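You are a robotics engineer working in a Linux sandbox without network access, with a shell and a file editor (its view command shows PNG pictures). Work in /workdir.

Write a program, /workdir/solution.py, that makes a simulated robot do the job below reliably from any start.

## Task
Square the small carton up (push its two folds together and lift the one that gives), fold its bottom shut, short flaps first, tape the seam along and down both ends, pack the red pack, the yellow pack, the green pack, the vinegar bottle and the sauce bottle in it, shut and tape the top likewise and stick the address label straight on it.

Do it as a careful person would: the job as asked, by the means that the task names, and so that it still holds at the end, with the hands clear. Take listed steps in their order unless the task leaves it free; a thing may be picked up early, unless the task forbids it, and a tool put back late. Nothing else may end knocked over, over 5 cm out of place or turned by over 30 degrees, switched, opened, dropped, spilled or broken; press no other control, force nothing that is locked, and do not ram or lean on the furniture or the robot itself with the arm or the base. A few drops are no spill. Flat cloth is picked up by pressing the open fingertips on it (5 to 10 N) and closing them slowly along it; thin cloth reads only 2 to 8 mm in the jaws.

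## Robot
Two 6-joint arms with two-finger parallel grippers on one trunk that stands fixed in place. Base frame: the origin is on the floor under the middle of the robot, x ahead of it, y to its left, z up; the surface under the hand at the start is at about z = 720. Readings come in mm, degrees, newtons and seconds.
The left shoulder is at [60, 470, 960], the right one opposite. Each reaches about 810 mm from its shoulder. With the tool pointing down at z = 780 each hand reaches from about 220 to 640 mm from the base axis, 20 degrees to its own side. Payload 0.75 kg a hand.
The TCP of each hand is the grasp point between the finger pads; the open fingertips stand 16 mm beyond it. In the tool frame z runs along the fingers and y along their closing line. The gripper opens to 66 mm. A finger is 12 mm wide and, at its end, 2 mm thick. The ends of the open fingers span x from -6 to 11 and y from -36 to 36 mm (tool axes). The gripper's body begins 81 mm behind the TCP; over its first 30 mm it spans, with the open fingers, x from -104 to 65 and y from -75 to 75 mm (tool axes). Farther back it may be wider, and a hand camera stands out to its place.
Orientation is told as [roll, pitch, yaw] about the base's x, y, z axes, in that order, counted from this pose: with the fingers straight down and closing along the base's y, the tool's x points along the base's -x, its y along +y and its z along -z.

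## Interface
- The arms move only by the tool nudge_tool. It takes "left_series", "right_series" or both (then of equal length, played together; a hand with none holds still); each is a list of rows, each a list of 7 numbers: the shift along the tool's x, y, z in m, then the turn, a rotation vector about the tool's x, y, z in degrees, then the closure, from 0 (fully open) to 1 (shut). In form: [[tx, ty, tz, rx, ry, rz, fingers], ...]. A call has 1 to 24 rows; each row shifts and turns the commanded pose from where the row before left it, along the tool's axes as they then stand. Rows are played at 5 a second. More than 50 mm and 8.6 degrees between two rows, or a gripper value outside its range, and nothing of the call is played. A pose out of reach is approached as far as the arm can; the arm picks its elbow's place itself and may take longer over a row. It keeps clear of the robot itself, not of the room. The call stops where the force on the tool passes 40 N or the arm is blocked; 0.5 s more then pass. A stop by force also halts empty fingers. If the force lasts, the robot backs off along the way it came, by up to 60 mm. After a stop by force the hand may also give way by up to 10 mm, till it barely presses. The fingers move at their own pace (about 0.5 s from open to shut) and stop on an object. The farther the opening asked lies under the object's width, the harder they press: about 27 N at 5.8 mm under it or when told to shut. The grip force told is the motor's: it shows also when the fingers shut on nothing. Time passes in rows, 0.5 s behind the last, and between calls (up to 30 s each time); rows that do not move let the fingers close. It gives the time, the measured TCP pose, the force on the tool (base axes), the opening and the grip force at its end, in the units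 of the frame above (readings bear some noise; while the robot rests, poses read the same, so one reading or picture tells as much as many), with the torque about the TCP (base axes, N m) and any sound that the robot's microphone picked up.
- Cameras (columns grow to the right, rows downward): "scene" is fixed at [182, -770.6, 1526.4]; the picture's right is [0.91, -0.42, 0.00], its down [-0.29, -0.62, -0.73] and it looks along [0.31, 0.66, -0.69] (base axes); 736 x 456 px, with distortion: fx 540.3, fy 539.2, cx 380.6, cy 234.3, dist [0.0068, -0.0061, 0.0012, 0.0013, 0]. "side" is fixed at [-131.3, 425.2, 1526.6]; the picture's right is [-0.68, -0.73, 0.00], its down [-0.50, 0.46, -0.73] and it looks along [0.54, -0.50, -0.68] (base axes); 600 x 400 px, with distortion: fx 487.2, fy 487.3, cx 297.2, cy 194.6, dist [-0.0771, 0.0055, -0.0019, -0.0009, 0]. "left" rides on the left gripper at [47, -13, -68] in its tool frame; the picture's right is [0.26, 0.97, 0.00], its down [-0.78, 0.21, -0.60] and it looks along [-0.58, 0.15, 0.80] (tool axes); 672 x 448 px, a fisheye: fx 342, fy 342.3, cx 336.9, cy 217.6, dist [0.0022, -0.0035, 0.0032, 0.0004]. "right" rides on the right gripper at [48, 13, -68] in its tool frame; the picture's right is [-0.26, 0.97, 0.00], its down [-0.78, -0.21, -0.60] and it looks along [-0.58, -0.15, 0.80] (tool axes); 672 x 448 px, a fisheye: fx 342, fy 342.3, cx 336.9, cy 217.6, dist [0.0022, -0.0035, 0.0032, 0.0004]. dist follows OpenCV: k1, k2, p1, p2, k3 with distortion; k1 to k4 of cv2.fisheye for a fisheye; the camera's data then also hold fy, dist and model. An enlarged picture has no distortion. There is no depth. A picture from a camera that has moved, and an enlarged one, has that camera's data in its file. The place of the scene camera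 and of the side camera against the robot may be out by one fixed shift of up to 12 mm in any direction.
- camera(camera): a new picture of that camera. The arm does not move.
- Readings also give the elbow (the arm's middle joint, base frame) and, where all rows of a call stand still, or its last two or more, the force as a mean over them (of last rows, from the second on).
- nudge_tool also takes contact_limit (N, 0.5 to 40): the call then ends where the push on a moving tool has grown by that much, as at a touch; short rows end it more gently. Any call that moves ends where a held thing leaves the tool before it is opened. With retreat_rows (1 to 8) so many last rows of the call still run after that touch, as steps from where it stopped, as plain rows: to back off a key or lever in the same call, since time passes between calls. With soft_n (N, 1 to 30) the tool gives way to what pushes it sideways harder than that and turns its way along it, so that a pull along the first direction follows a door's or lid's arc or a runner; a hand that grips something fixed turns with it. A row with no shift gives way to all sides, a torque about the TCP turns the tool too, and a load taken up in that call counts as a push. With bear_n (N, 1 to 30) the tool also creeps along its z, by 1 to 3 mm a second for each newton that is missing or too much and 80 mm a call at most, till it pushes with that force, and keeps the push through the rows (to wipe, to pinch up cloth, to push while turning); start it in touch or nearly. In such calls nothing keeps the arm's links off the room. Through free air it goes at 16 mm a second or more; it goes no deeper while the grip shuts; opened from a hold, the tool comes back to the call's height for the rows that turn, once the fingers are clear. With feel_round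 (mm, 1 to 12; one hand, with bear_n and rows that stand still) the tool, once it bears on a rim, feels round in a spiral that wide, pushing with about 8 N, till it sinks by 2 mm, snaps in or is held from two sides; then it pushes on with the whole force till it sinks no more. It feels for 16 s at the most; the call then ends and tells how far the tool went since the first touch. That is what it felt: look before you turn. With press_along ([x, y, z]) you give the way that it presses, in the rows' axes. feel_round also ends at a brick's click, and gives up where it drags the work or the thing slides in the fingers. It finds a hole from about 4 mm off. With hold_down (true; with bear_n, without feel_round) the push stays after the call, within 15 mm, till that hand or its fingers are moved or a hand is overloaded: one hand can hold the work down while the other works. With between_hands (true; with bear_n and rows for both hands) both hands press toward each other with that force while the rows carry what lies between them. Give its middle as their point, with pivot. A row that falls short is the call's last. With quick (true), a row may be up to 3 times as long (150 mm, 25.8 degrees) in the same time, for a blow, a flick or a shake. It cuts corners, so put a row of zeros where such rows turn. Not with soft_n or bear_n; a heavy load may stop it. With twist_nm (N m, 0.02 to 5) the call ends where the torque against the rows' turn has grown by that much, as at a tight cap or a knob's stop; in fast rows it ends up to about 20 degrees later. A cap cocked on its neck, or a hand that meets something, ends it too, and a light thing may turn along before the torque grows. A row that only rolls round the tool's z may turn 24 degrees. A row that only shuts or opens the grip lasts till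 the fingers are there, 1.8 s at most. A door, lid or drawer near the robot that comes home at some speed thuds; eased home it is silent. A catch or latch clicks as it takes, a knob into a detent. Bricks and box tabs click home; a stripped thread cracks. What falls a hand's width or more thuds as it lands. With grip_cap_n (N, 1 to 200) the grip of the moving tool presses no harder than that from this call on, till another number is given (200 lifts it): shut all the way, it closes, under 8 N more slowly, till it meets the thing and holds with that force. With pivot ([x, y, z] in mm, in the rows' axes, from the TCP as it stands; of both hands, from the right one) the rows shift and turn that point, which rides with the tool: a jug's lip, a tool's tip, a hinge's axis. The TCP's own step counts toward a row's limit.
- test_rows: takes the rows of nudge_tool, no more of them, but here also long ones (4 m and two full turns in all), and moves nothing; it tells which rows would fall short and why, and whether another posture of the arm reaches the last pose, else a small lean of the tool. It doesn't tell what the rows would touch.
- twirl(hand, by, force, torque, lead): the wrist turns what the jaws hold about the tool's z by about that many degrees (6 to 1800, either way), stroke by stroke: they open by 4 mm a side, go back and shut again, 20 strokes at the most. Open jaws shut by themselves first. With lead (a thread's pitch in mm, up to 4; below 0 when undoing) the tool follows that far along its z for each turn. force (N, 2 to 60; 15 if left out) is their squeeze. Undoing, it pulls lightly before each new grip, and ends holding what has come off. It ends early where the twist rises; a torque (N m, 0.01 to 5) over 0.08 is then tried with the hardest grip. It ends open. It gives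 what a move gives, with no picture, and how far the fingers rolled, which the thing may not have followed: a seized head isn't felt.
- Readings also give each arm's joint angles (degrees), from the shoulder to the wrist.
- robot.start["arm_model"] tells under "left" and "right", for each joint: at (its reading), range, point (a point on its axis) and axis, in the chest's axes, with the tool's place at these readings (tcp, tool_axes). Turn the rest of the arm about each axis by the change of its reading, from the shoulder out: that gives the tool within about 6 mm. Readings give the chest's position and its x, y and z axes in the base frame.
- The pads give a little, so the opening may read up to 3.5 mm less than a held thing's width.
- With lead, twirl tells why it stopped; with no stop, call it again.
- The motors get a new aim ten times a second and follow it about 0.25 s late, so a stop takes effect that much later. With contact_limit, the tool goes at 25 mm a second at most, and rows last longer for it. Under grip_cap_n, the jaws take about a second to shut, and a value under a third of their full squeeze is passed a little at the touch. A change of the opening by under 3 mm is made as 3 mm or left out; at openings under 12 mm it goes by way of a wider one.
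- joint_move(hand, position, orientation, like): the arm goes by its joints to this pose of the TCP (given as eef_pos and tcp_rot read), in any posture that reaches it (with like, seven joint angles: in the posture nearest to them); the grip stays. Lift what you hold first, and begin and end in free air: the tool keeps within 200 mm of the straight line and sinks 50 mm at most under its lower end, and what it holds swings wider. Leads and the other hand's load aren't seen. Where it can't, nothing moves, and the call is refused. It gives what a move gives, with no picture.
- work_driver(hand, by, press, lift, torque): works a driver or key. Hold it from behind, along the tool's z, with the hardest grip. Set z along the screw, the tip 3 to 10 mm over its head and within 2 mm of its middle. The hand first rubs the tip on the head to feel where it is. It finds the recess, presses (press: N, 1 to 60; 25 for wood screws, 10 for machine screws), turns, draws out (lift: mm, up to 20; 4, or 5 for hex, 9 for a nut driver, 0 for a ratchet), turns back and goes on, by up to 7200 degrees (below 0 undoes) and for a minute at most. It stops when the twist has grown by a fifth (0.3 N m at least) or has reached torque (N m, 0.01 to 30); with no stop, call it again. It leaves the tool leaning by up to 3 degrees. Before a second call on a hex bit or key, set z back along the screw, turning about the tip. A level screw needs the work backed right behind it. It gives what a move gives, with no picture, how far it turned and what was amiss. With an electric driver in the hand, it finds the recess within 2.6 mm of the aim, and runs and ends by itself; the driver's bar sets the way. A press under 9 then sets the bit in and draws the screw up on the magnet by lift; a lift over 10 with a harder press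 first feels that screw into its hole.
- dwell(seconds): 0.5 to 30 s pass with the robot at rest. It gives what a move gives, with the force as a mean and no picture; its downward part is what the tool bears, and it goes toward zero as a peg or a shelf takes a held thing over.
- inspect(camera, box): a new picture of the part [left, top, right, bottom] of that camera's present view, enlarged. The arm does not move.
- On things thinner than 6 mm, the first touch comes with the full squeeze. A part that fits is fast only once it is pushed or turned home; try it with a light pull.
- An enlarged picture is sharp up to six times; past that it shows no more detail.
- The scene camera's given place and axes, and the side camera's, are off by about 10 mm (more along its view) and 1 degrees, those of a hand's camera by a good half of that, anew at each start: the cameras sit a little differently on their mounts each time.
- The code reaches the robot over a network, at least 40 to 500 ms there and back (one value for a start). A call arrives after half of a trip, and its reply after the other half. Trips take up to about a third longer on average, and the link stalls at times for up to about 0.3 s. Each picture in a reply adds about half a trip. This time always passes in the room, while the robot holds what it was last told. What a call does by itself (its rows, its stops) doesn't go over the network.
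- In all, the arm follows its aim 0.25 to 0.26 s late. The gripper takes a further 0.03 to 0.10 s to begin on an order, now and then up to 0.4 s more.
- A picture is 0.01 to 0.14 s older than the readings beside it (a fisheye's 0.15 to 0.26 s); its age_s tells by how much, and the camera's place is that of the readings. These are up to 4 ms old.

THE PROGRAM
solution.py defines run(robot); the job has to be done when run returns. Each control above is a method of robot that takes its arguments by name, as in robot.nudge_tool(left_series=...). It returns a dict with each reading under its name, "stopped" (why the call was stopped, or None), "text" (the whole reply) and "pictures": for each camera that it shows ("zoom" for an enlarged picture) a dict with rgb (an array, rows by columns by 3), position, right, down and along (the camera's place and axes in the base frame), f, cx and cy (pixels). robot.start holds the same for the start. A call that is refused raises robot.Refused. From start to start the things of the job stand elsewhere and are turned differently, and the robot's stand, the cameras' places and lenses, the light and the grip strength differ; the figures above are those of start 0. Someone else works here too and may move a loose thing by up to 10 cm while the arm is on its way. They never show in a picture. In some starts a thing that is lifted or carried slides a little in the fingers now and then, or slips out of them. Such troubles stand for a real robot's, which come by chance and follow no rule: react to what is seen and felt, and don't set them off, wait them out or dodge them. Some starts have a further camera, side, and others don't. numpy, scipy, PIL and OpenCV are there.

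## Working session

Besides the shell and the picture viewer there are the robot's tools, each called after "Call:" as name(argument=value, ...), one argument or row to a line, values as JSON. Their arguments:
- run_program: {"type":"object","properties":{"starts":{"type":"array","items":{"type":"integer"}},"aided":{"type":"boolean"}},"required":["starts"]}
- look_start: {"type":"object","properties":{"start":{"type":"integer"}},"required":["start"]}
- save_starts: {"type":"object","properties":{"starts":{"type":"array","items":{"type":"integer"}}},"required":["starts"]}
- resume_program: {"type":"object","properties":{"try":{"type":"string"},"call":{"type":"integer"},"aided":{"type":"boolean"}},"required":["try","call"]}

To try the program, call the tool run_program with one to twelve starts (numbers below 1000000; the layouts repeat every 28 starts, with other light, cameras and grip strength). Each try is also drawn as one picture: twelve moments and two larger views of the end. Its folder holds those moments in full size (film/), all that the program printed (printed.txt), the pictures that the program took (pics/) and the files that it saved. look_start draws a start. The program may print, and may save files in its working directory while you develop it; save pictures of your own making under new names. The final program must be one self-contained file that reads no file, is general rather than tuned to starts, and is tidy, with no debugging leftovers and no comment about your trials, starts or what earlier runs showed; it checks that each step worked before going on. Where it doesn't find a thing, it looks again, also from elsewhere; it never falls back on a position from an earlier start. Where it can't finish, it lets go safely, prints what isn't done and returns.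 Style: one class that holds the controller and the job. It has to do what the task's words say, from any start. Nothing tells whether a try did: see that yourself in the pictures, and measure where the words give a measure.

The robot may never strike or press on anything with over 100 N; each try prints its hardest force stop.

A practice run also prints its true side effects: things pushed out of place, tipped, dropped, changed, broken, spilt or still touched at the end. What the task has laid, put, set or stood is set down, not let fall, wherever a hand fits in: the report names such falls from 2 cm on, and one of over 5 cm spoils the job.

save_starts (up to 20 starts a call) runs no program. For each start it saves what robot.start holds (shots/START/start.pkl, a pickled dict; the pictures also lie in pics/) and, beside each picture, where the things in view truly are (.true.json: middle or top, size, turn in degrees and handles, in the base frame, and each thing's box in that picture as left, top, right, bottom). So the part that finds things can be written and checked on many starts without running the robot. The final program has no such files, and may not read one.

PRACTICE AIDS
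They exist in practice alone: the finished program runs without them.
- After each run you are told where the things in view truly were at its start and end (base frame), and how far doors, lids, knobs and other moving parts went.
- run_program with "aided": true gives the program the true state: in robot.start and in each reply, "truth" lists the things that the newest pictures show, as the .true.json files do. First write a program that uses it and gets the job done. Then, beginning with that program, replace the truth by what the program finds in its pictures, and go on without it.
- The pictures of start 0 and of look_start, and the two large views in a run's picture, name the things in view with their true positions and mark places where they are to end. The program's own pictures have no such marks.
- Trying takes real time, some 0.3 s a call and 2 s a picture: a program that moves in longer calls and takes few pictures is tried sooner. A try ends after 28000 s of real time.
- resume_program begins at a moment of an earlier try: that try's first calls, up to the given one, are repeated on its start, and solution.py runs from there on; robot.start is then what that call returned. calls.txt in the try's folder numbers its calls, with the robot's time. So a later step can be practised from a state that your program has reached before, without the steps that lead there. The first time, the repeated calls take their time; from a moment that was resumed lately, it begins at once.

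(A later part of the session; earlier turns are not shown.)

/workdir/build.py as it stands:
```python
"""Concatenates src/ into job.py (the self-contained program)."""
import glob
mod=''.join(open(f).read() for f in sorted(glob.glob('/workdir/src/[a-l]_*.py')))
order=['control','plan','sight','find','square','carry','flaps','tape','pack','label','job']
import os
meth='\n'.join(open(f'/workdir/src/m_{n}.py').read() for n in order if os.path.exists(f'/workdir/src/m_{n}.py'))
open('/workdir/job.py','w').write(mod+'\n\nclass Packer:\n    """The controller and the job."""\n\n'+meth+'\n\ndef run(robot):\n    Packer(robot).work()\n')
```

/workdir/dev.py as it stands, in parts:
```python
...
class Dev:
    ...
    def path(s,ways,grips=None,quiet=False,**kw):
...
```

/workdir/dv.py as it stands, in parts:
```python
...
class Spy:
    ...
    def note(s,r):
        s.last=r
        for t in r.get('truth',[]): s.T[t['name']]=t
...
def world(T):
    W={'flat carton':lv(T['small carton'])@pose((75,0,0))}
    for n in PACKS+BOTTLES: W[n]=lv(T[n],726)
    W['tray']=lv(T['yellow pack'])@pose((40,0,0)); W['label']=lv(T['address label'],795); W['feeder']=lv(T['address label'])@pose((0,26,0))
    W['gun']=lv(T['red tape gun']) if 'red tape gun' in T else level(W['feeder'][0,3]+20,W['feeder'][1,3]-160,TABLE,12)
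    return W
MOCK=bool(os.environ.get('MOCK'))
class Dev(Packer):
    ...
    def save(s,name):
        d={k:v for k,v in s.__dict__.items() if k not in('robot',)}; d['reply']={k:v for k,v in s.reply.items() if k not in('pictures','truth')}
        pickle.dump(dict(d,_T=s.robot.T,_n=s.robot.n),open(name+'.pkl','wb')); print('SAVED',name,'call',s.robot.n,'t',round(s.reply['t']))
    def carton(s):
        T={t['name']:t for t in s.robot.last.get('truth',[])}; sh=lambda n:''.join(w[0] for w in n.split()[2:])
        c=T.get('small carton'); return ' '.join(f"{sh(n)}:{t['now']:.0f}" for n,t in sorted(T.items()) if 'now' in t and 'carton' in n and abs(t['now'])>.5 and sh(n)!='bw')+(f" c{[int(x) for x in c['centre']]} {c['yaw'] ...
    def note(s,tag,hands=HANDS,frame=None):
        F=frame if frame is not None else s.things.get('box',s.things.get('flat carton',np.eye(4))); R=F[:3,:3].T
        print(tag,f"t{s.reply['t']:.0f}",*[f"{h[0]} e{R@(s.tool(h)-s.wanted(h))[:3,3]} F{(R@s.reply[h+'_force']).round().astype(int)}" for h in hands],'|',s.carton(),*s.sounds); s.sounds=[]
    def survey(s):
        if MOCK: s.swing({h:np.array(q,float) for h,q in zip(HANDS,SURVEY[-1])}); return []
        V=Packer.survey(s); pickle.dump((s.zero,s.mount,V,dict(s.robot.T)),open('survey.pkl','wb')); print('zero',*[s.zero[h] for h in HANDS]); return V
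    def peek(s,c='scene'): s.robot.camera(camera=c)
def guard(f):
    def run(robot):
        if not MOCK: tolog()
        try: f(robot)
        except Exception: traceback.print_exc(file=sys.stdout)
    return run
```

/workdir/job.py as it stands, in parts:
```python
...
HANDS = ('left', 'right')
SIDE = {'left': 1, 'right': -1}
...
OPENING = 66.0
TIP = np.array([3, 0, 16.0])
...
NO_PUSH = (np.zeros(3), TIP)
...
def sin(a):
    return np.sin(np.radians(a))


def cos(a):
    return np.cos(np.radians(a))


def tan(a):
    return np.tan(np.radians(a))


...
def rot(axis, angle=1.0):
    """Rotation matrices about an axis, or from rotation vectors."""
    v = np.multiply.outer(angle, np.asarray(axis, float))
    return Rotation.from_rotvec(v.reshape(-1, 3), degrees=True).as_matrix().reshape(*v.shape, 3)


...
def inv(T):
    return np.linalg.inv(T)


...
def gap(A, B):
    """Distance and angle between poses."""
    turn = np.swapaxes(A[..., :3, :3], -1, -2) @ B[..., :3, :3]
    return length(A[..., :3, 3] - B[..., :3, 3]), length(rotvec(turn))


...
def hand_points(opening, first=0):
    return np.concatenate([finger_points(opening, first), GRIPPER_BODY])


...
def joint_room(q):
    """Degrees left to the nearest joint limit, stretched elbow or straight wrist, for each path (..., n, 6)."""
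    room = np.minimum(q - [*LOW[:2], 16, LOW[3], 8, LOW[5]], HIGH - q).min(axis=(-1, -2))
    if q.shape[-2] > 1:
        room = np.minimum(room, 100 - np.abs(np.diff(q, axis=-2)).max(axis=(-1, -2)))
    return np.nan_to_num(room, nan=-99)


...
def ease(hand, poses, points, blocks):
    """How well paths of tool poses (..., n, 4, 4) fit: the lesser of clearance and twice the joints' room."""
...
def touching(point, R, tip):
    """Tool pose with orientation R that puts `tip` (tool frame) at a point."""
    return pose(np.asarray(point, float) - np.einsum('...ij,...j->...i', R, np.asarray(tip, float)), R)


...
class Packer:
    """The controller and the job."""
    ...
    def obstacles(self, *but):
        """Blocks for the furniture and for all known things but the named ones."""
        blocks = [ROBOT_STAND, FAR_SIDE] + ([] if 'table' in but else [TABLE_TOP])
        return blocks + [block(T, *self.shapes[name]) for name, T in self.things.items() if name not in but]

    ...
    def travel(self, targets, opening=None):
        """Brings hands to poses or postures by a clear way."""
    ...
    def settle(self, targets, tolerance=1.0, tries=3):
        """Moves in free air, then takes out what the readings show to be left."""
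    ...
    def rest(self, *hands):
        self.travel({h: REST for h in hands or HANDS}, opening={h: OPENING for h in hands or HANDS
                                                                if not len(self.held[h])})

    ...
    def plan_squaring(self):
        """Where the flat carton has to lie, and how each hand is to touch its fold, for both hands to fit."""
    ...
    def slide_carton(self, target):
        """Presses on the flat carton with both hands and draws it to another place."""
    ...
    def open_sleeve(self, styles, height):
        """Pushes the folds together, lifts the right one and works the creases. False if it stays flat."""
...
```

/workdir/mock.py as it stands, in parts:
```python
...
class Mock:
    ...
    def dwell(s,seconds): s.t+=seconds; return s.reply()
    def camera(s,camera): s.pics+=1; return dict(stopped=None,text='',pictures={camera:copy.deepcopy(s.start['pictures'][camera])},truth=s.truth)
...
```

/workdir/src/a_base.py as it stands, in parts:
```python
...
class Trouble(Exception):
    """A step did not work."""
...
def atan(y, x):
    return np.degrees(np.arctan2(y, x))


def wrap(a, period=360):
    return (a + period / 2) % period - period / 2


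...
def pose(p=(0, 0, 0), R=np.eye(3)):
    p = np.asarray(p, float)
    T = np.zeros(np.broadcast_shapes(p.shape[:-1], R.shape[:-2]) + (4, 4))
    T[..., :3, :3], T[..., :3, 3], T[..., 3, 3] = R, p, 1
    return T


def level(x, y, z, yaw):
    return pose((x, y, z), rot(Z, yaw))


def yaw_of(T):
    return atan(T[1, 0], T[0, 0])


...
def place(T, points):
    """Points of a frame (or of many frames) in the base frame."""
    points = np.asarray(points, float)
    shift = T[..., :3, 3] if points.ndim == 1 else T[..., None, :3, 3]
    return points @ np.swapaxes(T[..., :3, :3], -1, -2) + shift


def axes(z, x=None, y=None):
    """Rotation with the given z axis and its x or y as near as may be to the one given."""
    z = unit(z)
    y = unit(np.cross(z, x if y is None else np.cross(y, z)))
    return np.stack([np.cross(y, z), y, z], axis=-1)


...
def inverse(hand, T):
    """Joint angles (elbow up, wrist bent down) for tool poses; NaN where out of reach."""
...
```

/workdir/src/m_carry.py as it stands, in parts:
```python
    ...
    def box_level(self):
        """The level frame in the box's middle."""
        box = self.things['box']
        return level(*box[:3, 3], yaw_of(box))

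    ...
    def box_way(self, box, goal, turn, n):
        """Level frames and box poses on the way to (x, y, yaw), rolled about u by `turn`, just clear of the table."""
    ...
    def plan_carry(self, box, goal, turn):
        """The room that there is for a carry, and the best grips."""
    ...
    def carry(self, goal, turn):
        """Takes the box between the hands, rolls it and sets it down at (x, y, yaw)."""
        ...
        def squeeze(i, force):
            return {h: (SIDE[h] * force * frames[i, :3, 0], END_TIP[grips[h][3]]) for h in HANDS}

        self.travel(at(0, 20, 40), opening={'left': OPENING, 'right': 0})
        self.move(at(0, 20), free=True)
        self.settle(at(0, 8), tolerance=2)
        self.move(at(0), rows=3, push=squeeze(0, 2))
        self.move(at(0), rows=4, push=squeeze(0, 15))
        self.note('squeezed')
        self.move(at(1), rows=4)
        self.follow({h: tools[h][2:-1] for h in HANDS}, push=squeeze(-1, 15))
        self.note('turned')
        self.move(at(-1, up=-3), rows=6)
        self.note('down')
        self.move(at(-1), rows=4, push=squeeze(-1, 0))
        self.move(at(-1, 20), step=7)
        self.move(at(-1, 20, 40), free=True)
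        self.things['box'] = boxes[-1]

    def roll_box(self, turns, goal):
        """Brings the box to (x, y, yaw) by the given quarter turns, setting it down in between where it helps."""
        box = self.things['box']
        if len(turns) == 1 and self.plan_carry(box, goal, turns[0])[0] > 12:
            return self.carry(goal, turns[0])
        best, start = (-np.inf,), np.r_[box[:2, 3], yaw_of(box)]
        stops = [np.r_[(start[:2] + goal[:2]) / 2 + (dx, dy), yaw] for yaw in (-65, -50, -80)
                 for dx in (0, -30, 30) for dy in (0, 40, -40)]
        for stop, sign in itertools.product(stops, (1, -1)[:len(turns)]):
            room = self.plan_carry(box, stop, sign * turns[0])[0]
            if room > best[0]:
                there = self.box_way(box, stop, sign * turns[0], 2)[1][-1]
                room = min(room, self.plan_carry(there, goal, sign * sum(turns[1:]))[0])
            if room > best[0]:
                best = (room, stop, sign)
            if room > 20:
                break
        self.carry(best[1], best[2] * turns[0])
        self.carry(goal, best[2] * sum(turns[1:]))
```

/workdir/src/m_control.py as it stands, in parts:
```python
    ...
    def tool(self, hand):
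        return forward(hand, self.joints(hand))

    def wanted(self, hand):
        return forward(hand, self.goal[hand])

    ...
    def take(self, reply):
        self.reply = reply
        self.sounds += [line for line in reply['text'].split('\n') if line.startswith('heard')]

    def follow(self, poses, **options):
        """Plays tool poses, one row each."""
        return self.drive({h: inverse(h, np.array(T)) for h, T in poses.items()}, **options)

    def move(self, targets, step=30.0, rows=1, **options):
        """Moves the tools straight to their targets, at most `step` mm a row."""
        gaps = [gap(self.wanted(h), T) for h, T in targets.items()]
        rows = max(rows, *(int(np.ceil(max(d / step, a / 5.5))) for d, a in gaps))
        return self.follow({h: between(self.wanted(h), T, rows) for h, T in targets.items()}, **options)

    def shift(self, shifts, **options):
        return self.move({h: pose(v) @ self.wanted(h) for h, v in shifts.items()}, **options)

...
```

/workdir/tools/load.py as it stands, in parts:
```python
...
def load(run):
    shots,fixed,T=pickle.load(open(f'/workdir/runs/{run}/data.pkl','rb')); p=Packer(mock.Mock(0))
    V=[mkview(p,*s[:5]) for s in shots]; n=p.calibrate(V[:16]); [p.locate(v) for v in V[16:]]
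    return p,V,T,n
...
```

```bash
cd /workdir; cat > src/m_flaps.py <<'E'
    # ------------------------------------------------------------------ folding the flaps

    @staticmethod
    def flap_touch(hinge, inward, R, tip, angle, radius):
        """Tool pose that puts a fingertip on the outside of a folded flap, and the way that it pushes there."""
        radial, normal = sin(angle) * inward + cos(angle) * Z, cos(angle) * inward - sin(angle) * Z
        return touching(hinge + radius * radial - 2 * normal, R, tip), tip, normal, radial

    def short_touch(self, hand, angle):
        s = SIDE[hand]
        R = axes(-Z + s * X * tan(25) - s * Y * tan(8), y=-X)
        return self.flap_touch(np.array([-110 * s, 0, 64]), s * X, R, (3, 18 * s, 16), angle, 56 - angle / 45)

    def far_touch(self, angle, lean=22, opening=OPENING, radius=57):
        R = axes(-Z - Y * tan(lean) + X * tan(32), y=Y)
        return self.flap_touch(np.array([-20, 75, 68]), -Y, R, (3, opening / 2, 16), angle, radius)

    @staticmethod
    def straddle(roll, opening, up=0.0):
        """The right hand across the near flap: one finger holds the short flap down, the other rolls over."""
        apart_by = cos(roll) * -Y + sin(roll) * np.array([-sin(25), 0, cos(25)])
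        R = axes((-cos(25), 0, -sin(25)), y=-apart_by)
        return touching(np.array([78, -25, 60 + up]) + apart_by * (opening / 2 + 1), R, (8, 0, 16))

    def flap_poses(self):
        """The poses that each hand goes through in folding the flaps, as separate strokes."""
        return {'left': [[self.short_touch('left', a)[0] for a in (-12, 45, 98)],
                         [self.far_touch(a)[0] for a in (-12, 58)] + [self.far_touch(90, 0, 44, 54)[0]]],
                'right': [[self.short_touch('right', a)[0] for a in (-12, 45, 98)],
                          [self.straddle(5, 66, 80), self.straddle(5, 66), self.straddle(45, 62), self.straddle(85, 41),
                           self.straddle(85, 54) @ pose(-80 * Z)]]}

    def fold_short_flaps(self, box):
        """Both hands fold a short flap each and stay on them."""
        above = {h: pose(50 * Z) @ box @ self.short_touch(h, -12)[0] for h in HANDS}
        self.travel(above, opening={h: 36 for h in HANDS})
        self.settle(above, tolerance=2)
        self.settle({h: box @ self.short_touch(h, -12)[0] for h in HANDS}, tolerance=2)
        for angle in (-4, 4, 12, 20, 28, 36, 44, 52, 60, 75, 90, 98):
            touches = {h: self.short_touch(h, angle) for h in HANDS}
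            force = np.interp(angle, [0, 15, 90], [0, 6, 4.5])
            self.move({h: box @ t[0] for h, t in touches.items()}, rows=3,
                      push={h: (force * box[:3, :3] @ t[2], t[1]) for h, t in touches.items()})
            if angle in (20, 44, 75, 98): self.note(angle, frame=box)
        self.take(self.robot.dwell(seconds=2))

    def fold_near_flap(self, box):
        """The right hand lets its short flap go, takes it again from the end and rolls the near flap over it."""
        self.move({'right': box @ self.short_touch('right', 45)[0]}, step=12, push={'right': NO_PUSH})
        self.move({'right': box @ pose((35, 0, 70)) @ self.short_touch('right', 20)[0]}, opening={'right': OPENING})
        self.travel({'right': box @ self.straddle(5, OPENING, 110)})
        self.settle({'right': box @ self.straddle(5, OPENING, 45)}, tolerance=2)
        self.move({'right': box @ self.straddle(5, OPENING, 22)})
        up = 0.0
        for roll, opening in ((5, 66), (15, 66), (25, 66), (35, 66), (45, 62), (55, 58), (65, 53), (75, 47), (85, 41)):
            force = np.interp(roll, [25, 45, 85], [0, 6, 4])
            self.move({'right': box @ self.straddle(roll, opening, up)}, rows=4, opening={'right': opening},
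                      push={'right': (force * box[:3, 1] - (12 + force) * Z, TIP)})
            up = np.clip(up + 0.7 * (self.tool('right') - self.wanted('right'))[2, 3] + 1.5, -8, 20)
            if roll in (5, 45, 65, 85): self.note(('roll', roll, round(up)), frame=box)

    def fold_far_flap(self, box):
        """The left hand folds the far flap, adding force as it lags, and then takes over both long flaps."""
        self.move({'left': pose(50 * Z - 25 * box[:3, 0]) @ self.wanted('left')}, step=12, push={'left': NO_PUSH})
        self.shift({'left': 60 * Z - 10 * box[:3, 0]}, opening={'left': OPENING})
        self.note('left off', frame=box)
        self.travel({'left': pose(60 * Z) @ box @ self.far_touch(-12)[0]})
        self.settle({'left': box @ self.far_touch(-12)[0]}, tolerance=2)
        angle, force = -2.0, 0.0
        for _ in range(25):
            angle = min(angle + 9, 58)
            T, tip, normal, radial = self.far_touch(angle)
            force = max(force, np.interp(angle, [0, 12], [0, 5]))
            self.move({'left': box @ T}, rows=2, push={'left': (force * box[:3, :3] @ (normal - 0.4 * radial), tip)})
            at = place(inv(box) @ self.tool('left'), tip)
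            reached = atan(75 - at[1] - 2 * normal[1], at[2] + 2 * normal[2] - 68)
            force = np.clip(force + 0.25 * (place(T, tip) - at) @ normal, 0, 15)
            self.note(('far', round(angle), round(reached), round(force)), frame=box)
            if reached > 55:
                break
            angle = min(angle, reached + 3)
        else:
            raise Trouble('the far flap does not fold')
        self.move({'left': box @ self.far_touch(58, 10, 66, 54)[0]}, rows=4)
        self.move({'left': box @ self.far_touch(58, 0, 62, 54)[0]}, rows=4, opening={'left': 62},
                  push={'left': (-14 * Z - 2 * box[:3, 1], TIP)})
        self.note('both', frame=box)

    def fold_flaps(self):
        """Folds the upper flaps, short ones first, and presses their creases in."""
        box = self.box_level()
        self.fold_short_flaps(box)
        self.fold_near_flap(box)
        self.fold_far_flap(box)
        self.shift({'right': 3 * Z}, rows=3, opening={'right': 54}, push={'right': NO_PUSH})
        self.move({'right': self.wanted('right') @ pose(-80 * Z)}, step=10)
        self.shift({'right': 60 * Z})
        self.note('out', frame=box)
        for angle, opening, force in ((66, 54, 15), (75, 48, 16), (88, 44, 16), (75, 48, 0), (60, 58, 0), (45, 66, 0)):
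            self.move({'left': box @ self.far_touch(angle, 0, opening, 54)[0]}, rows=4, opening={'left': opening},
                      push={'left': (-force * Z, TIP)})
            self.note(angle, frame=box)
        self.shift({'left': 60 * Z})
E
python - <<'E'
def sub(f,a,b):
    s=open(f).read(); assert a in s,(f,a); open(f,'w').write(s.replace(a,b))
s=open('/workdir/src/m_carry.py').read(); a=s.index('    def roll_box')
s=s[:a]+'''    def roll_box(self, turn, goal):
        """Brings the box to (x, y, yaw), rolled by a quarter or half turn, with a stop on the way where that helps."""
        box = self.things['box']
        if abs(turn) < 180 and self.plan_carry(box, goal, turn)[0] > 12:
            return self.carry(goal, turn)
        best, middle = (-np.inf,), (box[:2, 3] + goal[:2]) / 2
        stops = [np.r_[middle + (dx, dy), yaw] for dx in (0, 35, -30) for yaw in (-65, -50, -80) for dy in (0, 40, -40)]
        for stop, turns in itertools.product(stops, ((90, 90), (-90, -90)) if abs(turn) == 180 else ((turn, 0), (0, turn))):
            room = self.plan_carry(box, stop, turns[0])[0]
            if room > best[0]:
                room = min(room, self.plan_carry(self.box_way(box, stop, turns[0], 2)[1][-1], goal, turns[1])[0])
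            if room > best[0]:
                best = (room, stop, turns)
            if room > 20:
                break
        self.carry(best[1], best[2][0])
        self.carry(goal, best[2][1])
'''
open('/workdir/src/m_carry.py','w').write(s)
E
python build.py; cat > /tmp/t3.py <<'E'
import sys; sys.path.insert(0,'/workdir'); sys.path.insert(0,'/workdir/tools')
from dv import *; import mock, layout
from scipy.spatial.distance import cdist
S=pickle.load(open('/workdir/cal/sleeves.pkl','rb'))
p=Packer(mock.Mock(0)); p.things={}
print(p.straddle(5,66).round(2),p.straddle(85,41).round(2))
for a in (60,75,90,98): print(a,cdist(*[place(p.short_touch(h,a)[0],hand_points(36)) for h in HANDS]).min().round())
print('rail gap',[place(p.short_touch(h,98)[0],hand_points(36))[:,0].round().astype(int).__getattribute__(f)() for h,f in zip(HANDS,('max','min'))])
P=p.flap_poses()
for z in (864,792):
  for yaw in(-20,-30,-40,-50,-60):
    print(z,yaw,end=' | ')
    for x in(340,380,420):
        print(*[f"{min(ease(h,(level(x,y,z,yaw)@np.array(st))[None],hand_points(66),p.obstacles())[0] for h in HANDS for st in P[h]):4.0f}" for y in(-50,-100,-150,-200)],end=' | ')
    print()
E
python /tmp/t3.py
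```

```text
[[ -0.4   0.   -0.9  94.6]
 [  0.1   1.    0.  -59.6]
 [  0.9  -0.1  -0.4  62.2]
 [  0.    0.    0.    1. ]] [[ -0.    0.4  -0.9  83.7]
 [  1.    0.1   0.  -34.8]
 [  0.1  -0.9  -0.4  85.5]
 [  0.    0.    0.    1. ]]
60 33.0
75 22.0
90 18.0
98 19.0
rail gap [np.int64(-8), np.int64(8)]
864 -20 | -198 -198 -198 -198 | -198 -198 -198 -198 | -198 -198 -198 -198 | 
864 -30 |   -5   -1   -4 -198 | -198 -198 -198 -198 | -198 -198 -198 -198 | 
864 -40 |   29   24   18 -198 |   15   12    7 -198 | -198 -198 -198 -198 | 
864 -50 |   51   44   37 -198 |   43   36   29 -198 |   32   27 -198 -198 | 
864 -60 |   63   63   46 -198 |   57   57 -198 -198 |   48   16 -198 -198 | 
792 -20 | -198 -198 -198 -198 | -198 -198 -198 -198 | -198 -198 -198 -198 | 
792 -30 |   10   11    9 -198 | -198 -198 -198 -198 | -198 -198 -198 -198 | 
792 -40 |   40   36   31 -198 |   22   24   19 -198 | -198 -198    1 -198 | 
792 -50 |   46   56   44 -198 |   49   48   35 -198 |   32   37   22 -198 | 
792 -60 |   41   54   47 -198 |   47   59   36 -198 |   53   43 -198 -198 | 
```

```bash
cd /workdir; sed -i 's/y=-apart_by)/y=apart_by)/' src/m_flaps.py; python build.py; python /tmp/t3.py | tail -10; cat > /tmp/t4.py <<'E'
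import sys; sys.path.insert(0,'/workdir'); sys.path.insert(0,'/workdir/tools')
from dv import *; import mock, layout
p=Packer(mock.Mock(0)); p.things={}
GRIP=np.array([-42,-14,-4.]); ROLLER=np.array([140.5,-49.5,0])
def git(beta,flip=True):
    c,s=cos(beta),sin(beta); return (rot(Z,180) if flip else np.eye(3))@np.column_stack([[-c,0,s],[0,1,0],[-s,0,-c]])
def gp(u,z,e,beta=52):
    m=-X; a=-(m*cos(e)+Z*sin(e)); b=-m*sin(e)+Z*cos(e); G=np.column_stack([a,b,np.cross(a,b)])
    return pose(np.array([u,0,70+z])+G@(GRIP-ROLLER),G@git(beta).T)
print(gp(0,13,60).round(2))
st=np.array([gp(*a) for a in ((150,-50,82),(122,20,82),(55,13,82),(-10,13,68),(-70,13,48),(-115,13,35),(-137,-15,30),(-125,-50,30),(-170,-50,30))])
for z in (864,792):
  for yaw in(-10,-20,-30,-40,-50):
    print(z,yaw,end=' | ')
    for x in(340,380,420):
        print(*[f"{joint_room(inverse('right',level(x,y,z,yaw)@st)):4.0f}" for y in(-50,-100,-150,-200)],end=' | ')
    print()
print(inverse('right',level(360,-120,864,-35)@st).round())
E
python /tmp/t4.py
```

```text
864 -20 | -198 -198 -198 -198 | -198 -198 -198 -198 | -198 -198 -198 -198 | 
864 -30 | -198   -6   -6 -198 | -198 -198 -198 -198 | -198 -198 -198 -198 | 
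864 -40 |   27   23   17 -198 |   -3    9    5 -198 | -198 -198 -198 -198 | 
864 -50 |   50   43   36 -198 |   41   35   28 -198 |   29   24 -198 -198 | 
864 -60 |   64   62   46 -198 |   64   56 -198 -198 |   56   16 -198 -198 | 
792 -20 | -198 -198 -198 -198 | -198 -198 -198 -198 | -198 -198 -198 -198 | 
792 -30 | -198    8    7 -198 | -198 -198 -198 -198 | -198 -198 -198 -198 | 
792 -40 |   36   34   30 -198 |   11   21   17 -198 | -198 -198 -198 -198 | 
792 -50 |   46   55   44 -198 |   44   46   35 -198 |   23   30   22 -198 | 
792 -60 |   41   54   47 -198 |   47   59   36 -198 |   48   43 -198 -198 | 
[[  0.3  -0.9   0.4 -60.5]
 [ -0.8   0.    0.6   4. ]
 [ -0.5  -0.5  -0.7 258.8]
 [  0.    0.    0.    1. ]]
864 -10 |   33   41   41   43 |   12   31   41   40 |  -99  -99   23   32 | 
864 -20 |   38   44   43   42 |   31   43   41   41 |    5   27   37   41 | 
864 -30 |   21   33   37   37 |   24   35   42   42 |   26   37   44   42 | 
864 -40 |  -99   14   29   31 |  -99   17   31   36 |  -99   19   33   40 | 
864 -50 |  -99  -99  -99   24 |  -99  -99    9   28 |  -99  -99   12   29 | 
792 -10 |   29   27   27   25 |   29   27   27   22 |   20   27   25   23 | 
792 -20 |   32   31   29   29 |   33   30   28   27 |   33   29   27   27 | 
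792 -30 |   17   28   30   33 |   20   30   32   30 |   21   31   31   28 | 
792 -40 |  -99   11   24   27 |  -99   14   26   29 |  -99   16   27   32 | 
792 -50 |  -99  -99    6   22 |  -99  -99    9   23 |  -99  -99   10   24 | 
[[ 27.   5.  90.  15.  48. -37.]
 [ 31.   3.  79.  10.  60. -29.]
 [ 41.  -1.  86.   3.  57. -18.]
 [ 65.  -3.  90. -28.  58.  10.]
 [ 89.  10.  85. -54.  75.  29.]
 [ 99.  24.  74. -63.  87.  30.]
 [102.  32.  71. -66.  90.  33.]
 [101.  32.  77. -67.  86.  39.]
 [105.  39.  65. -66.  91.  35.]]
```

```bash
cd /workdir; python - <<'E'
s=open('/workdir/dv.py').read()
s=s.replace("    def peek(s,c='scene'): s.robot.camera(camera=c)\n","""    def peek(s,c='scene'): s.robot.camera(camera=c)
    def truebox(s,adopt=True):
        if MOCK: return
        s.peek(); c=s.robot.T['small carton']; B=s.things['box']; R=rot(Z,wrap(c['yaw']-yaw_of(B),180))@B[:3,:3]; N=pose(np.array(c['centre'])-75*R[:,1],R)
        print('box at',N[:3,3],round(yaw_of(N)),'off by',(inv(s.box_level())@N)[:3,3],round(yaw_of(N)-yaw_of(B)),'|',s.carton())
        if adopt: s.things['box']=N
""")
open('/workdir/dv.py','w').write(s)
E
cat > solution.py <<'E'
import sys; sys.path.insert(0,'/workdir')
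from dv import *
@guard
def run(robot):
    p=Dev(robot); p.survey(); p.things=world(p.robot.T); p.save('s0')
    for _ in range(3):
        room,F,st=p.plan_squaring(); D=inv(p.things['flat carton'])@F; print('plan',round(room),D[:2,3],round(yaw_of(D)),st)
        if gap(D,np.eye(4))[0]<1 and abs(yaw_of(D))<1: break
        p.slide_carton(F); p.peek()
        if not MOCK: G=world(p.robot.T)['flat carton']; print('slide error',(inv(F)@G)[:2,3],yaw_of(inv(F)@G)); p.things['flat carton']=G
    p.save('s1'); print(p.open_sleeve(st,0))
    if MOCK: del p.things['flat carton']; p.things['box']=F@pose((st['left'][1]-75,0,76.6),rot(X,-90))
    p.rest(); p.truebox(); p.save('s2')
    p.roll_box(-90,np.array([360,-110,-42.])); p.rest(); p.truebox(); p.save('s3')
    p.fold_flaps(); p.rest(); p.truebox(); p.save('s4')
E
python mock.py 13 3 2>&1 | grep -E "^start|Trouble|Error|line|carry"
```

```text
carry [ 360. -110.  -42.] -90 27 [(42, -2.0, -92.0, 1), (36, -20, 0, 1)]
start 13 calls 106 pics 0 t 148
carry [ 360. -110.  -42.] -90 27 [(55, 18.0, -72.0, 1), (36, -20, 0, 1)]
start 3 calls 114 pics 1 t 164
```

Call:
run_program(
  starts=[13,3],
  aided=true,
)

```text
start 13: the program ran to its end; ended at 233 s after 148 calls; force stops 0; side effects: none; picture: runs/065_start13/film.png
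truly, at the start (base frame, mm): small carton middle [396.0, 50.0, 722.0], turned -91.0 degrees; red pack middle [400.0, 326.0, 782.0], turned 91.0 degrees; small carton inside top [334.0, 52.0, 798.0], turned -91.0 degrees; yellow pack middle [325.0, 320.0, 782.0], turned 94.0 degrees; green pack middle [250.0, 314.0, 782.0], turned 97.0 degrees; vinegar bottle middle [363.0, 418.0, 772.0], turned 94.0 degrees; sauce bottle middle [273.0, 411.0, 772.0], turned 94.0 degrees; address label middle [442.0, -327.0, 795.0], turned -86.0 degrees; small carton front bottom flap middle [289.0, 53.0, 722.0], turned to 0.0 degrees (shut 90.0, open 0.0); small carton left bottom flap middle [294.0, 88.0, 728.0], turned to 0.0 degrees (shut 90.0, open 0.0); small carton back bottom flap middle [286.0, -97.0, 731.0], turned to 0.0 degrees (shut 90.0, open 0.0); small carton left wall middle [396.0, 85.0, 728.0], turned to 2.0 degrees (shut 90.0, open 0.0); small carton back wall middle [392.0, -100.0, 731.0], turned to 178.0 degrees (shut 90.0, open 0.0); small carton right bottom flap middle [289.0, -132.0, 724.0], turned to -0.0 degrees (shut 90.0, open 0.0); sampler tray middle [322.0, 360.0, 727.0], turned 94.0 degrees; small carton right wall middle [391.0, -135.0, 724.0], turned to 2.0 degrees (shut 90.0, open 0.0)
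truly, at the end (base frame, mm): small carton middle [338.0, -46.0, 722.0], turned -63.0 degrees; red pack middle [400.0, 326.0, 782.0], turned 91.0 degrees; small carton inside top [283.0, -74.0, 799.0], turned -63.0 degrees; yellow pack middle [325.0, 320.0, 782.0], turned 94.0 degrees; green pack middle [250.0, 314.0, 782.0], turned 97.0 degrees; vinegar bottle middle [363.0, 418.0, 772.0], turned 94.0 degrees; sauce bottle middle [273.0, 411.0, 772.0], turned 94.0 degrees; address label middle [442.0, -327.0, 795.0], turned -86.0 degrees; small carton back bottom flap middle [301.0, -208.0, 805.0], turned to 0.0 degrees (shut 90.0, open 0.0); small carton right bottom flap middle [326.0, -249.0, 762.0], turned to -0.0 degrees (shut 90.0, open 0.0); small carton back wall middle [396.0, -160.0, 804.0], turned to 148.4 degrees (shut 90.0, open 0.0); sampler tray middle [322.0, 360.0, 727.0], turned 94.0 degrees; label feeder middle [468.0, -326.0, 757.0], turned -86.0 degrees; small carton right wall middle [417.0, -202.0, 762.0], turned to 31.6 degrees (shut 90.0, open 0.0); red tape gun middle [492.0, -480.0, 749.0], turned 11.0 degrees; small carton back top flap middle [491.0, -112.0, 803.0], turned to 0.8 degrees (shut 90.0, open 0.0)
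truly, parts that move: small carton front bottom flap turns from 90 (shut) to 0 (open) degrees: 0 at the start, -1.4 to 0.2 on the way, -1.4 at the end; small carton left bottom flap turns from 90 (shut) to 0 (open) degrees: 0 at the start, 0 to 1.5 on the way, 1.4 at the end; small carton back bottom flap turns from 90 (shut) to 0 (open) degrees: 0 at the start, 0 to 0 on the way, 0 at the end; small carton left wall turns from 90 (shut) to 0 (open) degrees: 2 at the start, 2 to 135 on the way, 31.6 at the end; small carton back wall turns from 90 (shut) to 0 (open) degrees: 178 at the start, 45 to 178 on the way, 148.4 at the end; small carton right bottom flap turns from 90 (shut) to 0 (open) degrees: -0 at the start, -0 to -0 on the way, -0 at the end; small carton right wall turns from 90 (shut) to 0 (open) degrees: 2 at the start, 2 to 135 on the way, 31.6 at the end; small carton back top flap turns from 90 (shut) to 0 (open) degrees: 0 at the start, -0.5 to 2 on the way, 0.8 at the end

start 3: the program ran to its end; ended at 176 s after 97 calls; force stops 0; side effects: none; picture: runs/065_start3/film.png
truly, at the start (base frame, mm): small carton middle [424.0, -32.0, 722.0], turned -83.0 degrees; red pack middle [249.0, 310.0, 782.0], turned -82.0 degrees; small carton inside top [362.0, -39.0, 798.0], turned -83.0 degrees; yellow pack middle [322.0, 324.0, 782.0], turned -79.0 degrees; green pack middle [396.0, 339.0, 782.0], turned -76.0 degrees; vinegar bottle middle [297.0, 222.0, 772.0], turned -79.0 degrees; sauce bottle middle [385.0, 240.0, 772.0], turned -79.0 degrees; address label middle [459.0, -381.0, 795.0], turned -83.0 degrees; small carton front bottom flap middle [318.0, -44.0, 722.0], turned to 0.0 degrees (shut 90.0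, open 0.0); small carton left bottom flap middle [318.0, -9.0, 728.0], turned to 0.0 degrees (shut 90.0, open 0.0); small carton back bottom flap middle [336.0, -193.0, 731.0], turned to 0.0 degrees (shut 90.0, open 0.0); small carton left wall middle [420.0, 3.0, 728.0], turned to 2.0 degrees (shut 90.0, open 0.0); small carton back wall middle [441.0, -181.0, 731.0], turned to 178.0 degrees (shut 90.0, open 0.0); small carton right bottom flap middle [344.0, -228.0, 724.0], turned to -0.0 degrees (shut 90.0, open 0.0); small carton right wall middle [446.0, -216.0, 724.0], turned to 2.0 degrees (shut 90.0, open 0.0); small carton left top flap middle [522.0, 15.0, 728.0], turned to 0.0 degrees (shut 90.0, open 0.0)
truly, at the end (base frame, mm): small carton middle [278.0, -123.0, 864.0], turned -105.0 degrees; red pack middle [249.0, 310.0, 782.0], turned -82.0 degrees; small carton inside top [352.0, -143.0, 926.0], turned -105.0 degrees; yellow pack middle [322.0, 324.0, 782.0], turned -79.0 degrees; green pack middle [396.0, 339.0, 782.0], turned -76.0 degrees; vinegar bottle middle [297.0, 222.0, 772.0], turned -79.0 degrees; sauce bottle middle [385.0, 240.0, 772.0], turned -79.0 degrees; address label middle [459.0, -381.0, 795.0], turned -83.0 degrees; small carton right bottom flap middle [326.0, -239.0, 966.0], turned to -0.0 degrees (shut 90.0, open 0.0); small carton right wall middle [326.0, -239.0, 864.0], turned to 99.4 degrees (shut 90.0, open 0.0); small carton front bottom flap middle [278.0, -123.0, 970.0], turned to 0.1 degrees (shut 90.0, open 0.0); small carton back bottom flap middle [431.0, -138.0, 970.0], turned to 0.0 degrees (shut 90.0, open 0.0); small carton back wall middle [431.0, -138.0, 864.0], turned to 80.6 degrees (shut 90.0, open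 0.0); small carton right top flap middle [326.0, -239.0, 762.0], turned to 0.0 degrees (shut 90.0, open 0.0); small carton left bottom flap middle [382.0, -22.0, 966.0], turned to 0.0 degrees (shut 90.0, open 0.0); sampler tray middle [330.0, 285.0, 727.0], turned -79.0 degrees
truly, parts that move: small carton front bottom flap turns from 90 (shut) to 0 (open) degrees: 0 at the start, 0 to 0.1 on the way, 0.1 at the end; small carton left bottom flap turns from 90 (shut) to 0 (open) degrees: 0 at the start, 0 to 0 on the way, 0 at the end; small carton back bottom flap turns from 90 (shut) to 0 (open) degrees: 0 at the start, 0 to 0 on the way, 0 at the end; small carton left wall turns from 90 (shut) to 0 (open) degrees: 2 at the start, 2 to 135 on the way, 99.4 at the end; small carton back wall turns from 90 (shut) to 0 (open) degrees: 178 at the start, 45 to 178 on the way, 80.6 at the end; small carton right bottom flap turns from 90 (shut) to 0 (open) degrees: -0 at the start, -0 to -0 on the way, -0 at the end; small carton right wall turns from 90 (shut) to 0 (open) degrees: 2 at the start, 2 to 135 on the way, 99.4 at the end; small carton left top flap turns from 90 (shut) to 0 (open) degrees: 0 at the start, 0 to 0 on the way, 0 at the end
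```

```bash
cd /workdir; cut -c1-170 runs/065_start13/log.txt | tail -n +12; cut -c1-170 runs/065_start3/log.txt
```

```text
60 t82 l e[-2.3 -1.2 -1.4] F[ 0  4 -4] r e[-1.2  2.4  3. ] F[ 3  0 -3] | lw:62 rw:62 c[391, -26, 726] -91 1
74 t84 l e[-5.2  0.1 -2.7] F[-3  2  0] r e[0.4 2.3 3.4] F[ 3  1 -2] | lw:73 rw:73 c[390, -56, 727] -91 2
88 t85 l e[-5.5 -0.  -3.2] F[-5 -3  1] r e[2.4 3.8 1.6] F[ 5 -3  1] | lw:88 rw:88 c[390, -91, 727] -91 2
135 t94 l e[-3.1 -0.4 -0.2] F[3 3 0] r e[-5.4  0.9  7.5] F[ 3 -3  6] | lw:135 rw:135 c[391, -91, 722] -91 0
True
box at [390. -98. 797.] -90 off by [-1.9 -3.4  0.4] 1 | rw:92 c[390, -98, 722] -90 0
SAVED s2 call 72 t 116
carry [ 360. -110.  -42.] -90 27 [(42, -2.0, -92.0, 1), (36, -20, 0, 1)]
squeezed t127 l e[-1.5  1.3  3.6] F[-16  -1   1] r e[0.3 1.3 2.2] F[17 -1 -4] | lw:89 rw:89 c[391, -98, 722] -90 0
turned t134 l e[-8.4 -0.5 25.3] F[-1 -2  0] r e[-33.9  -3.8 -24. ] F[ 3  0 -3] | lw:43 rtf:2 rw:43 c[341, -84, 801] -65 36
down t135 l e[-7.6 -6.  29.9] F[-4 -5 -3] r e[-31.8  -3.8 -24.3] F[ 2 -3  2] | lw:42 rtf:3 rw:42 c[334, -90, 793] -64 36
box at [407.9 -47.9 722. ] -53 off by [  -6.    78.2 -142. ] -11 | rtf:1 rw:77 c[348, -93, 722] -53 0
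SAVED s3 call 88 t 148
20 t162 l e[ 0.2  1.2 -0.8] F[-10  -1   0] r e[24.3  9.9 23.2] F[10 -1 15] | btf:1 ftf:4 lbf:1 ltf:1 lw:66 rtf:1 rw:66 c[348, -92, 726] -54 4
44 t166 l e[-0.4  3.7 -0.5] F[-5  0  0] r e[-17.6  -1.2  -1.5] F[1 2 3] | btf:2 ftf:1 lw:42 rw:42 c[320, -57, 722] -52 0
75 t169 l e[-2.   3.9 -3.9] F[-6  0  1] r e[-5.8 -1.4 -0.9] F[1 2 4] | btf:1 ftf:3 ltf:-1 lw:30 rw:30 c[317, -55, 725] -53 3
98 t172 l e[-2.3  3.6 -3.6] F[1 0 2] r e[-2.9 -0.6 -1.5] F[1 0 5] | btf:1 ftf:6 ltf:-4 lw:14 rw:14 c[312, -46, 740] -54 8
('roll', 5, 8) t187 l e[-3.2  3.4 -5.7] F[1 0 0] r e[1.1 5.  9.1] F[-1 -8 27] | btf:1 ftf:8 ltf:-7 lw:14 rw:14 c[310, -45, 742] -54 11
('roll', 45, 2) t193 l e[-3.8  3.1 -6.7] F[-1  0  1] r e[-1.5  2.3 -9.7] F[-1 -3  9] | ftf:7 ltf:-6 lw:12 rw:12 c[311, -41, 742] -55 10
('roll', 65, -2) t196 l e[-4.2  3.  -7.1] F[0 1 1] r e[-1.6  7.1 -4. ] F[ 0  4 11] | ftf:8 ltf:-7 lw:7 rw:7 c[311, -40, 747] -55 11
('roll', 85, 1) t199 l e[-4.3  3.1 -7.5] F[-1  0  1] r e[-5.3 10.7  2.4] F[-1  9 13] | btf:2 ftf:9 ltf:-8 lw:5 rtf:-1 rw:5 c[310, -39, 751] -55 13
left off t201 l e[-2.3  2.5  0.9] F[-1  1 -3] r e[-5.1 11.1  2.2] F[ 0  9 14] | btf:2 ftf:9 ltf:-8 rtf:-1 rw:5 c[310, -39, 751] -55 13
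('far', 7, 24, 0) t209 l e[ -3.4 -15.2  -6.4] F[ 8  1 -1] r e[-4.8 11.   2.2] F[ 0  9 15] | btf:2 ftf:9 ltf:-8 lw:5 rtf:-1 rw:5 c[310, -40, 751] -55 14
('far', 16, 38, 0) t210 l e[ -4.8 -20.3  -7.7] F[ 6  0 -2] r e[-4.9 11.   2.2] F[ 0  8 14] | btf:2 ftf:9 ltf:-8 lw:5 rtf:-1 rw:5 c[310, -40, 751] -55 14
('far', 25, 44, 0) t211 l e[ -5.3 -17.8  -7.1] F[2 0 0] r e[-4.8 10.9  2.2] F[ 0  8 14] | btf:2 ftf:9 ltf:-8 lw:5 rtf:-1 rw:5 c[310, -40, 751] -55 14
('far', 34, 50, 1) t212 l e[ -4.3 -15.3  -6.8] F[-1 -1  2] r e[-4.8 10.9  2.2] F[ 0  9 14] | btf:2 ftf:9 ltf:-8 lw:5 rtf:-1 rw:5 c[310, -40, 751] -55 14
('far', 43, 57, 1) t213 l e[ -5.9 -12.   -7.7] F[1 0 1] r e[-4.8 10.9  2.2] F[ 0  8 15] | btf:2 ftf:9 ltf:-8 lw:5 rtf:-1 rw:5 c[309, -40, 751] -55 14
both t216 l e[-11.8  -7.3 -22.4] F[-5  1  0] r e[-4.8 10.7  2.2] F[-1  8 15] | btf:2 ftf:9 ltf:-8 lw:5 rtf:-1 rw:5 c[309, -40, 751] -55 14
out t220 l e[-11.3  -8.  -22.4] F[-5  1  2] r e[-1.6  1.3 -4.5] F[ 1  1 -2] | btf:1 ftf:2 lbf:2 ltf:-1 lw:29 rw:29 c[328, -44, 724] -60 2
66 t222 l e[-10.1  -5.3 -19.6] F[ 2 -1  4] r e[-1.5  1.3 -3.6] F[ 1  1 -3] | btf:1 ftf:1 lbf:2 ltf:-1 lw:26 rw:26 c[330, -41, 726] -61 2
75 t223 l e[-12.9  -1.4 -23.3] F[ 1 -1  4] r e[-1.4  1.5 -3.2] F[ 0  1 -3] | btf:1 ftf:1 lbf:2 ltf:-1 lw:20 rw:20 c[332, -35, 730] -61 4
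88 t225 l e[-12.7  -1.1 -22.4] F[0 0 5] r e[-1.5  1.5 -2.8] F[ 1  1 -2] | btf:1 fbf:-1 ftf:1 ltf:-1 lw:12 rw:12 c[331, -31, 735] -62 7
75 t226 l e[-5.  -0.1 -4.8] F[ 0  0 -3] r e[-1.4  1.7 -2.3] F[ 0  1 -2] | btf:1 ftf:1 lbf:1 ltf:-1 lw:31 rw:31 c[339, -44, 722] -63 0
60 t227 l e[-1.  -0.4 -3.7] F[ 1  0 -4] r e[-1.3  1.9 -1.7] F[ 1  1 -2] | btf:1 ftf:1 lbf:1 ltf:-1 lw:32 rw:32 c[338, -46, 722] -63 0
45 t229 l e[-1.1  0.2 -3.1] F[ 0 -1 -3] r e[-1.3  2.  -1.3] F[ 2  2 -2] | btf:1 ftf:1 lbf:1 ltf:-1 lw:32 rw:32 c[338, -46, 722] -63 0
box at [404.8 -12.  722. ] -63 off by [-30.5  19.2   0. ] -10 | btf:1 rw:32 c[338, -46, 722] -63 0
SAVED s4 call 148 t 233
zero [ 1.9  0.6 -0.4 -4.5  0.1 -1.4] [ 0.4  0.4 -0.  -1.4  0.8  2.3]
SAVED s0 call 33 t 43
plan 23 [-40. -20.] -12 {'left': (0, 150, np.int64(-1)), 'right': (0, 150, np.int64(1))}
slide error [3.9 9. ] 2.0000000000000018
plan 24 [ 0. -0.] 0 {'left': (-25, 150, np.int64(-1)), 'right': (-25, 150, np.int64(1))}
SAVED s1 call 41 t 63
touch t91 l e[0.3 0.8 2.2] F[-7 -6  5] r e[0.4 1.7 0.5] F[ 7 -4  5] | lw:2 rw:2 c[421, 0, 722] -93 0
2 t92 l e[0.6 0.9 2.2] F[-11  -2   4] r e[0.1 1.8 0.6] F[12 -3  1] | lw:2 rw:2 c[421, 0, 722] -93 0
8 t95 l e[0.5 1.1 2.4] F[-18  -2   4] r e[-0.3 -0.9  1.3] F[15  2 -2] | lw:8 rw:8 c[420, -1, 722] -94 0
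15 t97 l e[-1.9  2.3  2.5] F[-24  -8   7] r e[-3.4  0.1  1.2] F[13  3 -2] | lw:15 rw:15 c[421, -1, 722] -94 0
24 t99 l e[-3.8  6.   2. ] F[-21  -3   5] r e[-6.4 -1.1  4.7] F[11  2  1] | lw:25 rw:25 c[423, -8, 722] -95 0
34 t101 l e[-1.6  5.9  0.4] F[-17  -3  -1] r e[-6.3  1.4  8.1] F[12 -1  2] | lw:37 rw:37 c[423, -24, 722] -94 0
46 t102 l e[-0.3 -0.3 -1.4] F[-3  6 -4] r e[-3.5 -0.7  5.2] F[ 5 -1  0] | lw:49 rw:49 c[417, -46, 722] -94 0
60 t104 l e[-2.2 -1.5 -1.6] F[ 0  4 -4] r e[0.6 0.6 2.9] F[ 4 -1 -2] | lw:60 rw:60 c[415, -73, 725] -93 0
74 t106 l e[-3.6 -0.7 -2.6] F[-3  0  0] r e[3.1 3.2 5. ] F[ 3  1 -2] | lw:72 rw:72 c[415, -105, 728] -93 0
88 t107 l e[-2.6  1.2 -2.1] F[-6 -4  1] r e[4.2 3.6 3.5] F[ 5 -3  1] | lw:87 rw:87 c[414, -142, 728] -94 1
135 t117 l e[-3.5 -0.4 -3.4] F[4 5 0] r e[-2.6  0.7  6.9] F[ 4 -3  4] | lw:135 rw:135 c[414, -143, 722] -94 0
True
box at [ 414. -144.  797.] -94 off by [-4.8  0.6  0.4] -1 | rw:92 c[414, -144, 722] -94 0
SAVED s2 call 80 t 138
carry [ 360. -110.  -42.] -90 27 [(55, 18.0, -72.0, 1), (36, -20, 0, 1)]
squeezed t153 l e[-0.8 -0.2  1.4] F[-17  -3  -3] r e[ 1.  -0.3  1. ] F[16 -1 -2] | lw:90 rw:90 c[416, -144, 722] -94 0
turned t160 l e[-9.9 -5.6 22.2] F[ 0 -4  1] r e[-32.   -6.2 -32.5] F[ 2  0 -3] | lw:111 rw:111 c[277, -131, 864] -102 90
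down t162 l e[-5.5 -9.  22.2] F[-1 -2  0] r e[-33.5  -4.7 -31.3] F[ 0 -2  2] | btf:1 lw:109 rw:109 c[277, -124, 864] -107 90
box at [ 350.4 -142.4  864. ] -105 off by [ 14.6 -30.5   0. ] -63 | rw:99 c[278, -123, 864] -105 90
SAVED s3 call 97 t 175
Traceback (most recent call last):
  File "/workdir/dv.py", line 65, in run
    try: f(robot)
         ~^^^^^^^
  File "solution.py", line 15, in run
    p.fold_flaps(); p.rest(); p.truebox(); p.save('s4')
    ~~~~~~~~~~~~^^
  File "/workdir/job.py", line 981, in fold_flaps
    self.fold_short_flaps(box)
    ~~~~~~~~~~~~~~~~~~~~~^^^^^
  File "/workdir/job.py", line 925, in fold_short_flaps
    self.travel(above, opening={h: 36 for h in HANDS})
    ~~~~~~~~~~~^^^^^^^^^^^^^^^^^^^^^^^^^^^^^^^^^^^^^^^
  File "/workdir/job.py", line 549, in travel
    raise Trouble('a place is out of reach')
job.Trouble: a place is out of reach
```

```bash
cd /workdir; python - <<'E'
def sub(f,a,b):
    s=open(f).read(); assert a in s,(f,a); open(f,'w').write(s.replace(a,b))
sub('/workdir/src/m_carry.py',"""        self.follow({h: tools[h][2:-1] for h in HANDS}, push=squeeze(-1, 15))
        self.note('turned')
""","""        self.note('lifted')
        for i in range(2, len(k) - 1, 4):
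            last = min(i + 4, len(k) - 1)
            self.follow({h: tools[h][i:last] for h in HANDS}, push=squeeze(last - 1, 15))
            self.note(i, frame=frames[last - 1]); self.peek('side')
""")
E
python build.py; cat > solution.py <<'E'
import sys; sys.path.insert(0,'/workdir')
from dv import *
@guard
def run(robot):
    p=Dev(robot,'/workdir/runs/065_start13/s2.pkl')
    p.roll_box(-90,np.array([360,-110,-42.])); p.rest(); p.truebox(); p.save('s3')
E
sed -n '70,74p' runs/065_start13/calls.txt | cut -c1-150
```

```text
70 114.2 s nudge_tool
71 115.5 s nudge_tool
72 115.6 s camera
73 120.9 s nudge_tool
74 122.1 s nudge_tool
```

Call:
resume_program(
  try="065_start13",
  call=72,
  aided=true,
)

```text
start 13: the program ran to its end; ended at 153 s after 28 calls; force stops 0; side effects: none; picture: runs/066_start13/film.png
truly, at the start (base frame, mm): small carton middle [396.0, 50.0, 722.0], turned -91.0 degrees; red pack middle [400.0, 326.0, 782.0], turned 91.0 degrees; small carton inside top [334.0, 52.0, 798.0], turned -91.0 degrees; yellow pack middle [325.0, 320.0, 782.0], turned 94.0 degrees; green pack middle [250.0, 314.0, 782.0], turned 97.0 degrees; vinegar bottle middle [363.0, 418.0, 772.0], turned 94.0 degrees; sauce bottle middle [273.0, 411.0, 772.0], turned 94.0 degrees; address label middle [442.0, -327.0, 795.0], turned -86.0 degrees; small carton front bottom flap middle [289.0, 53.0, 722.0], turned to 0.0 degrees (shut 90.0, open 0.0); small carton left bottom flap middle [294.0, 88.0, 728.0], turned to 0.0 degrees (shut 90.0, open 0.0); small carton back bottom flap middle [286.0, -97.0, 731.0], turned to 0.0 degrees (shut 90.0, open 0.0); small carton left wall middle [396.0, 85.0, 728.0], turned to 2.0 degrees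 (shut 90.0, open 0.0); small carton back wall middle [392.0, -100.0, 731.0], turned to 178.0 degrees (shut 90.0, open 0.0); small carton right bottom flap middle [289.0, -132.0, 724.0], turned to -0.0 degrees (shut 90.0, open 0.0); sampler tray middle [322.0, 360.0, 727.0], turned 94.0 degrees; small carton right wall middle [391.0, -135.0, 724.0], turned to 2.0 degrees (shut 90.0, open 0.0)
truly, at the end (base frame, mm): small carton middle [348.0, -92.0, 722.0], turned -51.0 degrees; red pack middle [400.0, 326.0, 782.0], turned 91.0 degrees; yellow pack middle [325.0, 320.0, 782.0], turned 94.0 degrees; green pack middle [250.0, 314.0, 782.0], turned 97.0 degrees; vinegar bottle middle [363.0, 418.0, 772.0], turned 94.0 degrees; sauce bottle middle [273.0, 411.0, 772.0], turned 94.0 degrees; address label middle [442.0, -327.0, 795.0], turned -86.0 degrees; small carton back bottom flap middle [285.0, -183.0, 872.0], turned to 0.0 degrees (shut 90.0, open 0.0); small carton right bottom flap middle [348.0, -256.0, 796.0], turned to -0.0 degrees (shut 90.0, open 0.0); small carton back wall middle [368.0, -117.0, 872.0], turned to 102.3 degrees (shut 90.0, open 0.0); small carton right wall middle [428.0, -192.0, 797.0], turned to 77.7 degrees (shut 90.0, open 0.0); sampler tray middle [322.0, 360.0, 727.0], turned 94.0 degrees; label feeder middle [468.0, -325.0, 757.0], turned -86.0 degrees; small carton back top flap middle [451.0, -50.0, 872.0], turned to -0.1 degrees (shut 90.0, open 0.0); small carton left bottom flap middle [208.0, -81.0, 797.0], turned to 0.6 degrees (shut 90.0, open 0.0); red tape gun middle [492.0, -480.0, 749.0], turned 11.0 degrees
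truly, parts that move: small carton front bottom flap turns from 90 (shut) to 0 (open) degrees: 0 at the start, 0 to 0.2 on the way, 0.2 at the end; small carton left bottom flap turns from 90 (shut) to 0 (open) degrees: 0 at the start, 0 to 0.6 on the way, 0.6 at the end; small carton back bottom flap turns from 90 (shut) to 0 (open) degrees: 0 at the start, 0 to 0 on the way, 0 at the end; small carton left wall turns from 90 (shut) to 0 (open) degrees: 2 at the start, 2 to 135 on the way, 77.7 at the end; small carton back wall turns from 90 (shut) to 0 (open) degrees: 178 at the start, 45 to 178 on the way, 102.3 at the end; small carton right bottom flap turns from 90 (shut) to 0 (open) degrees: -0 at the start, -0 to -0 on the way, -0 at the end; small carton right wall turns from 90 (shut) to 0 (open) degrees: 2 at the start, 2 to 135 on the way, 77.7 at the end; small carton back top flap turns from 90 (shut) to 0 (open) degrees: 0 at the start, -0.1 to 0 on the way, -0.1 at the end
```

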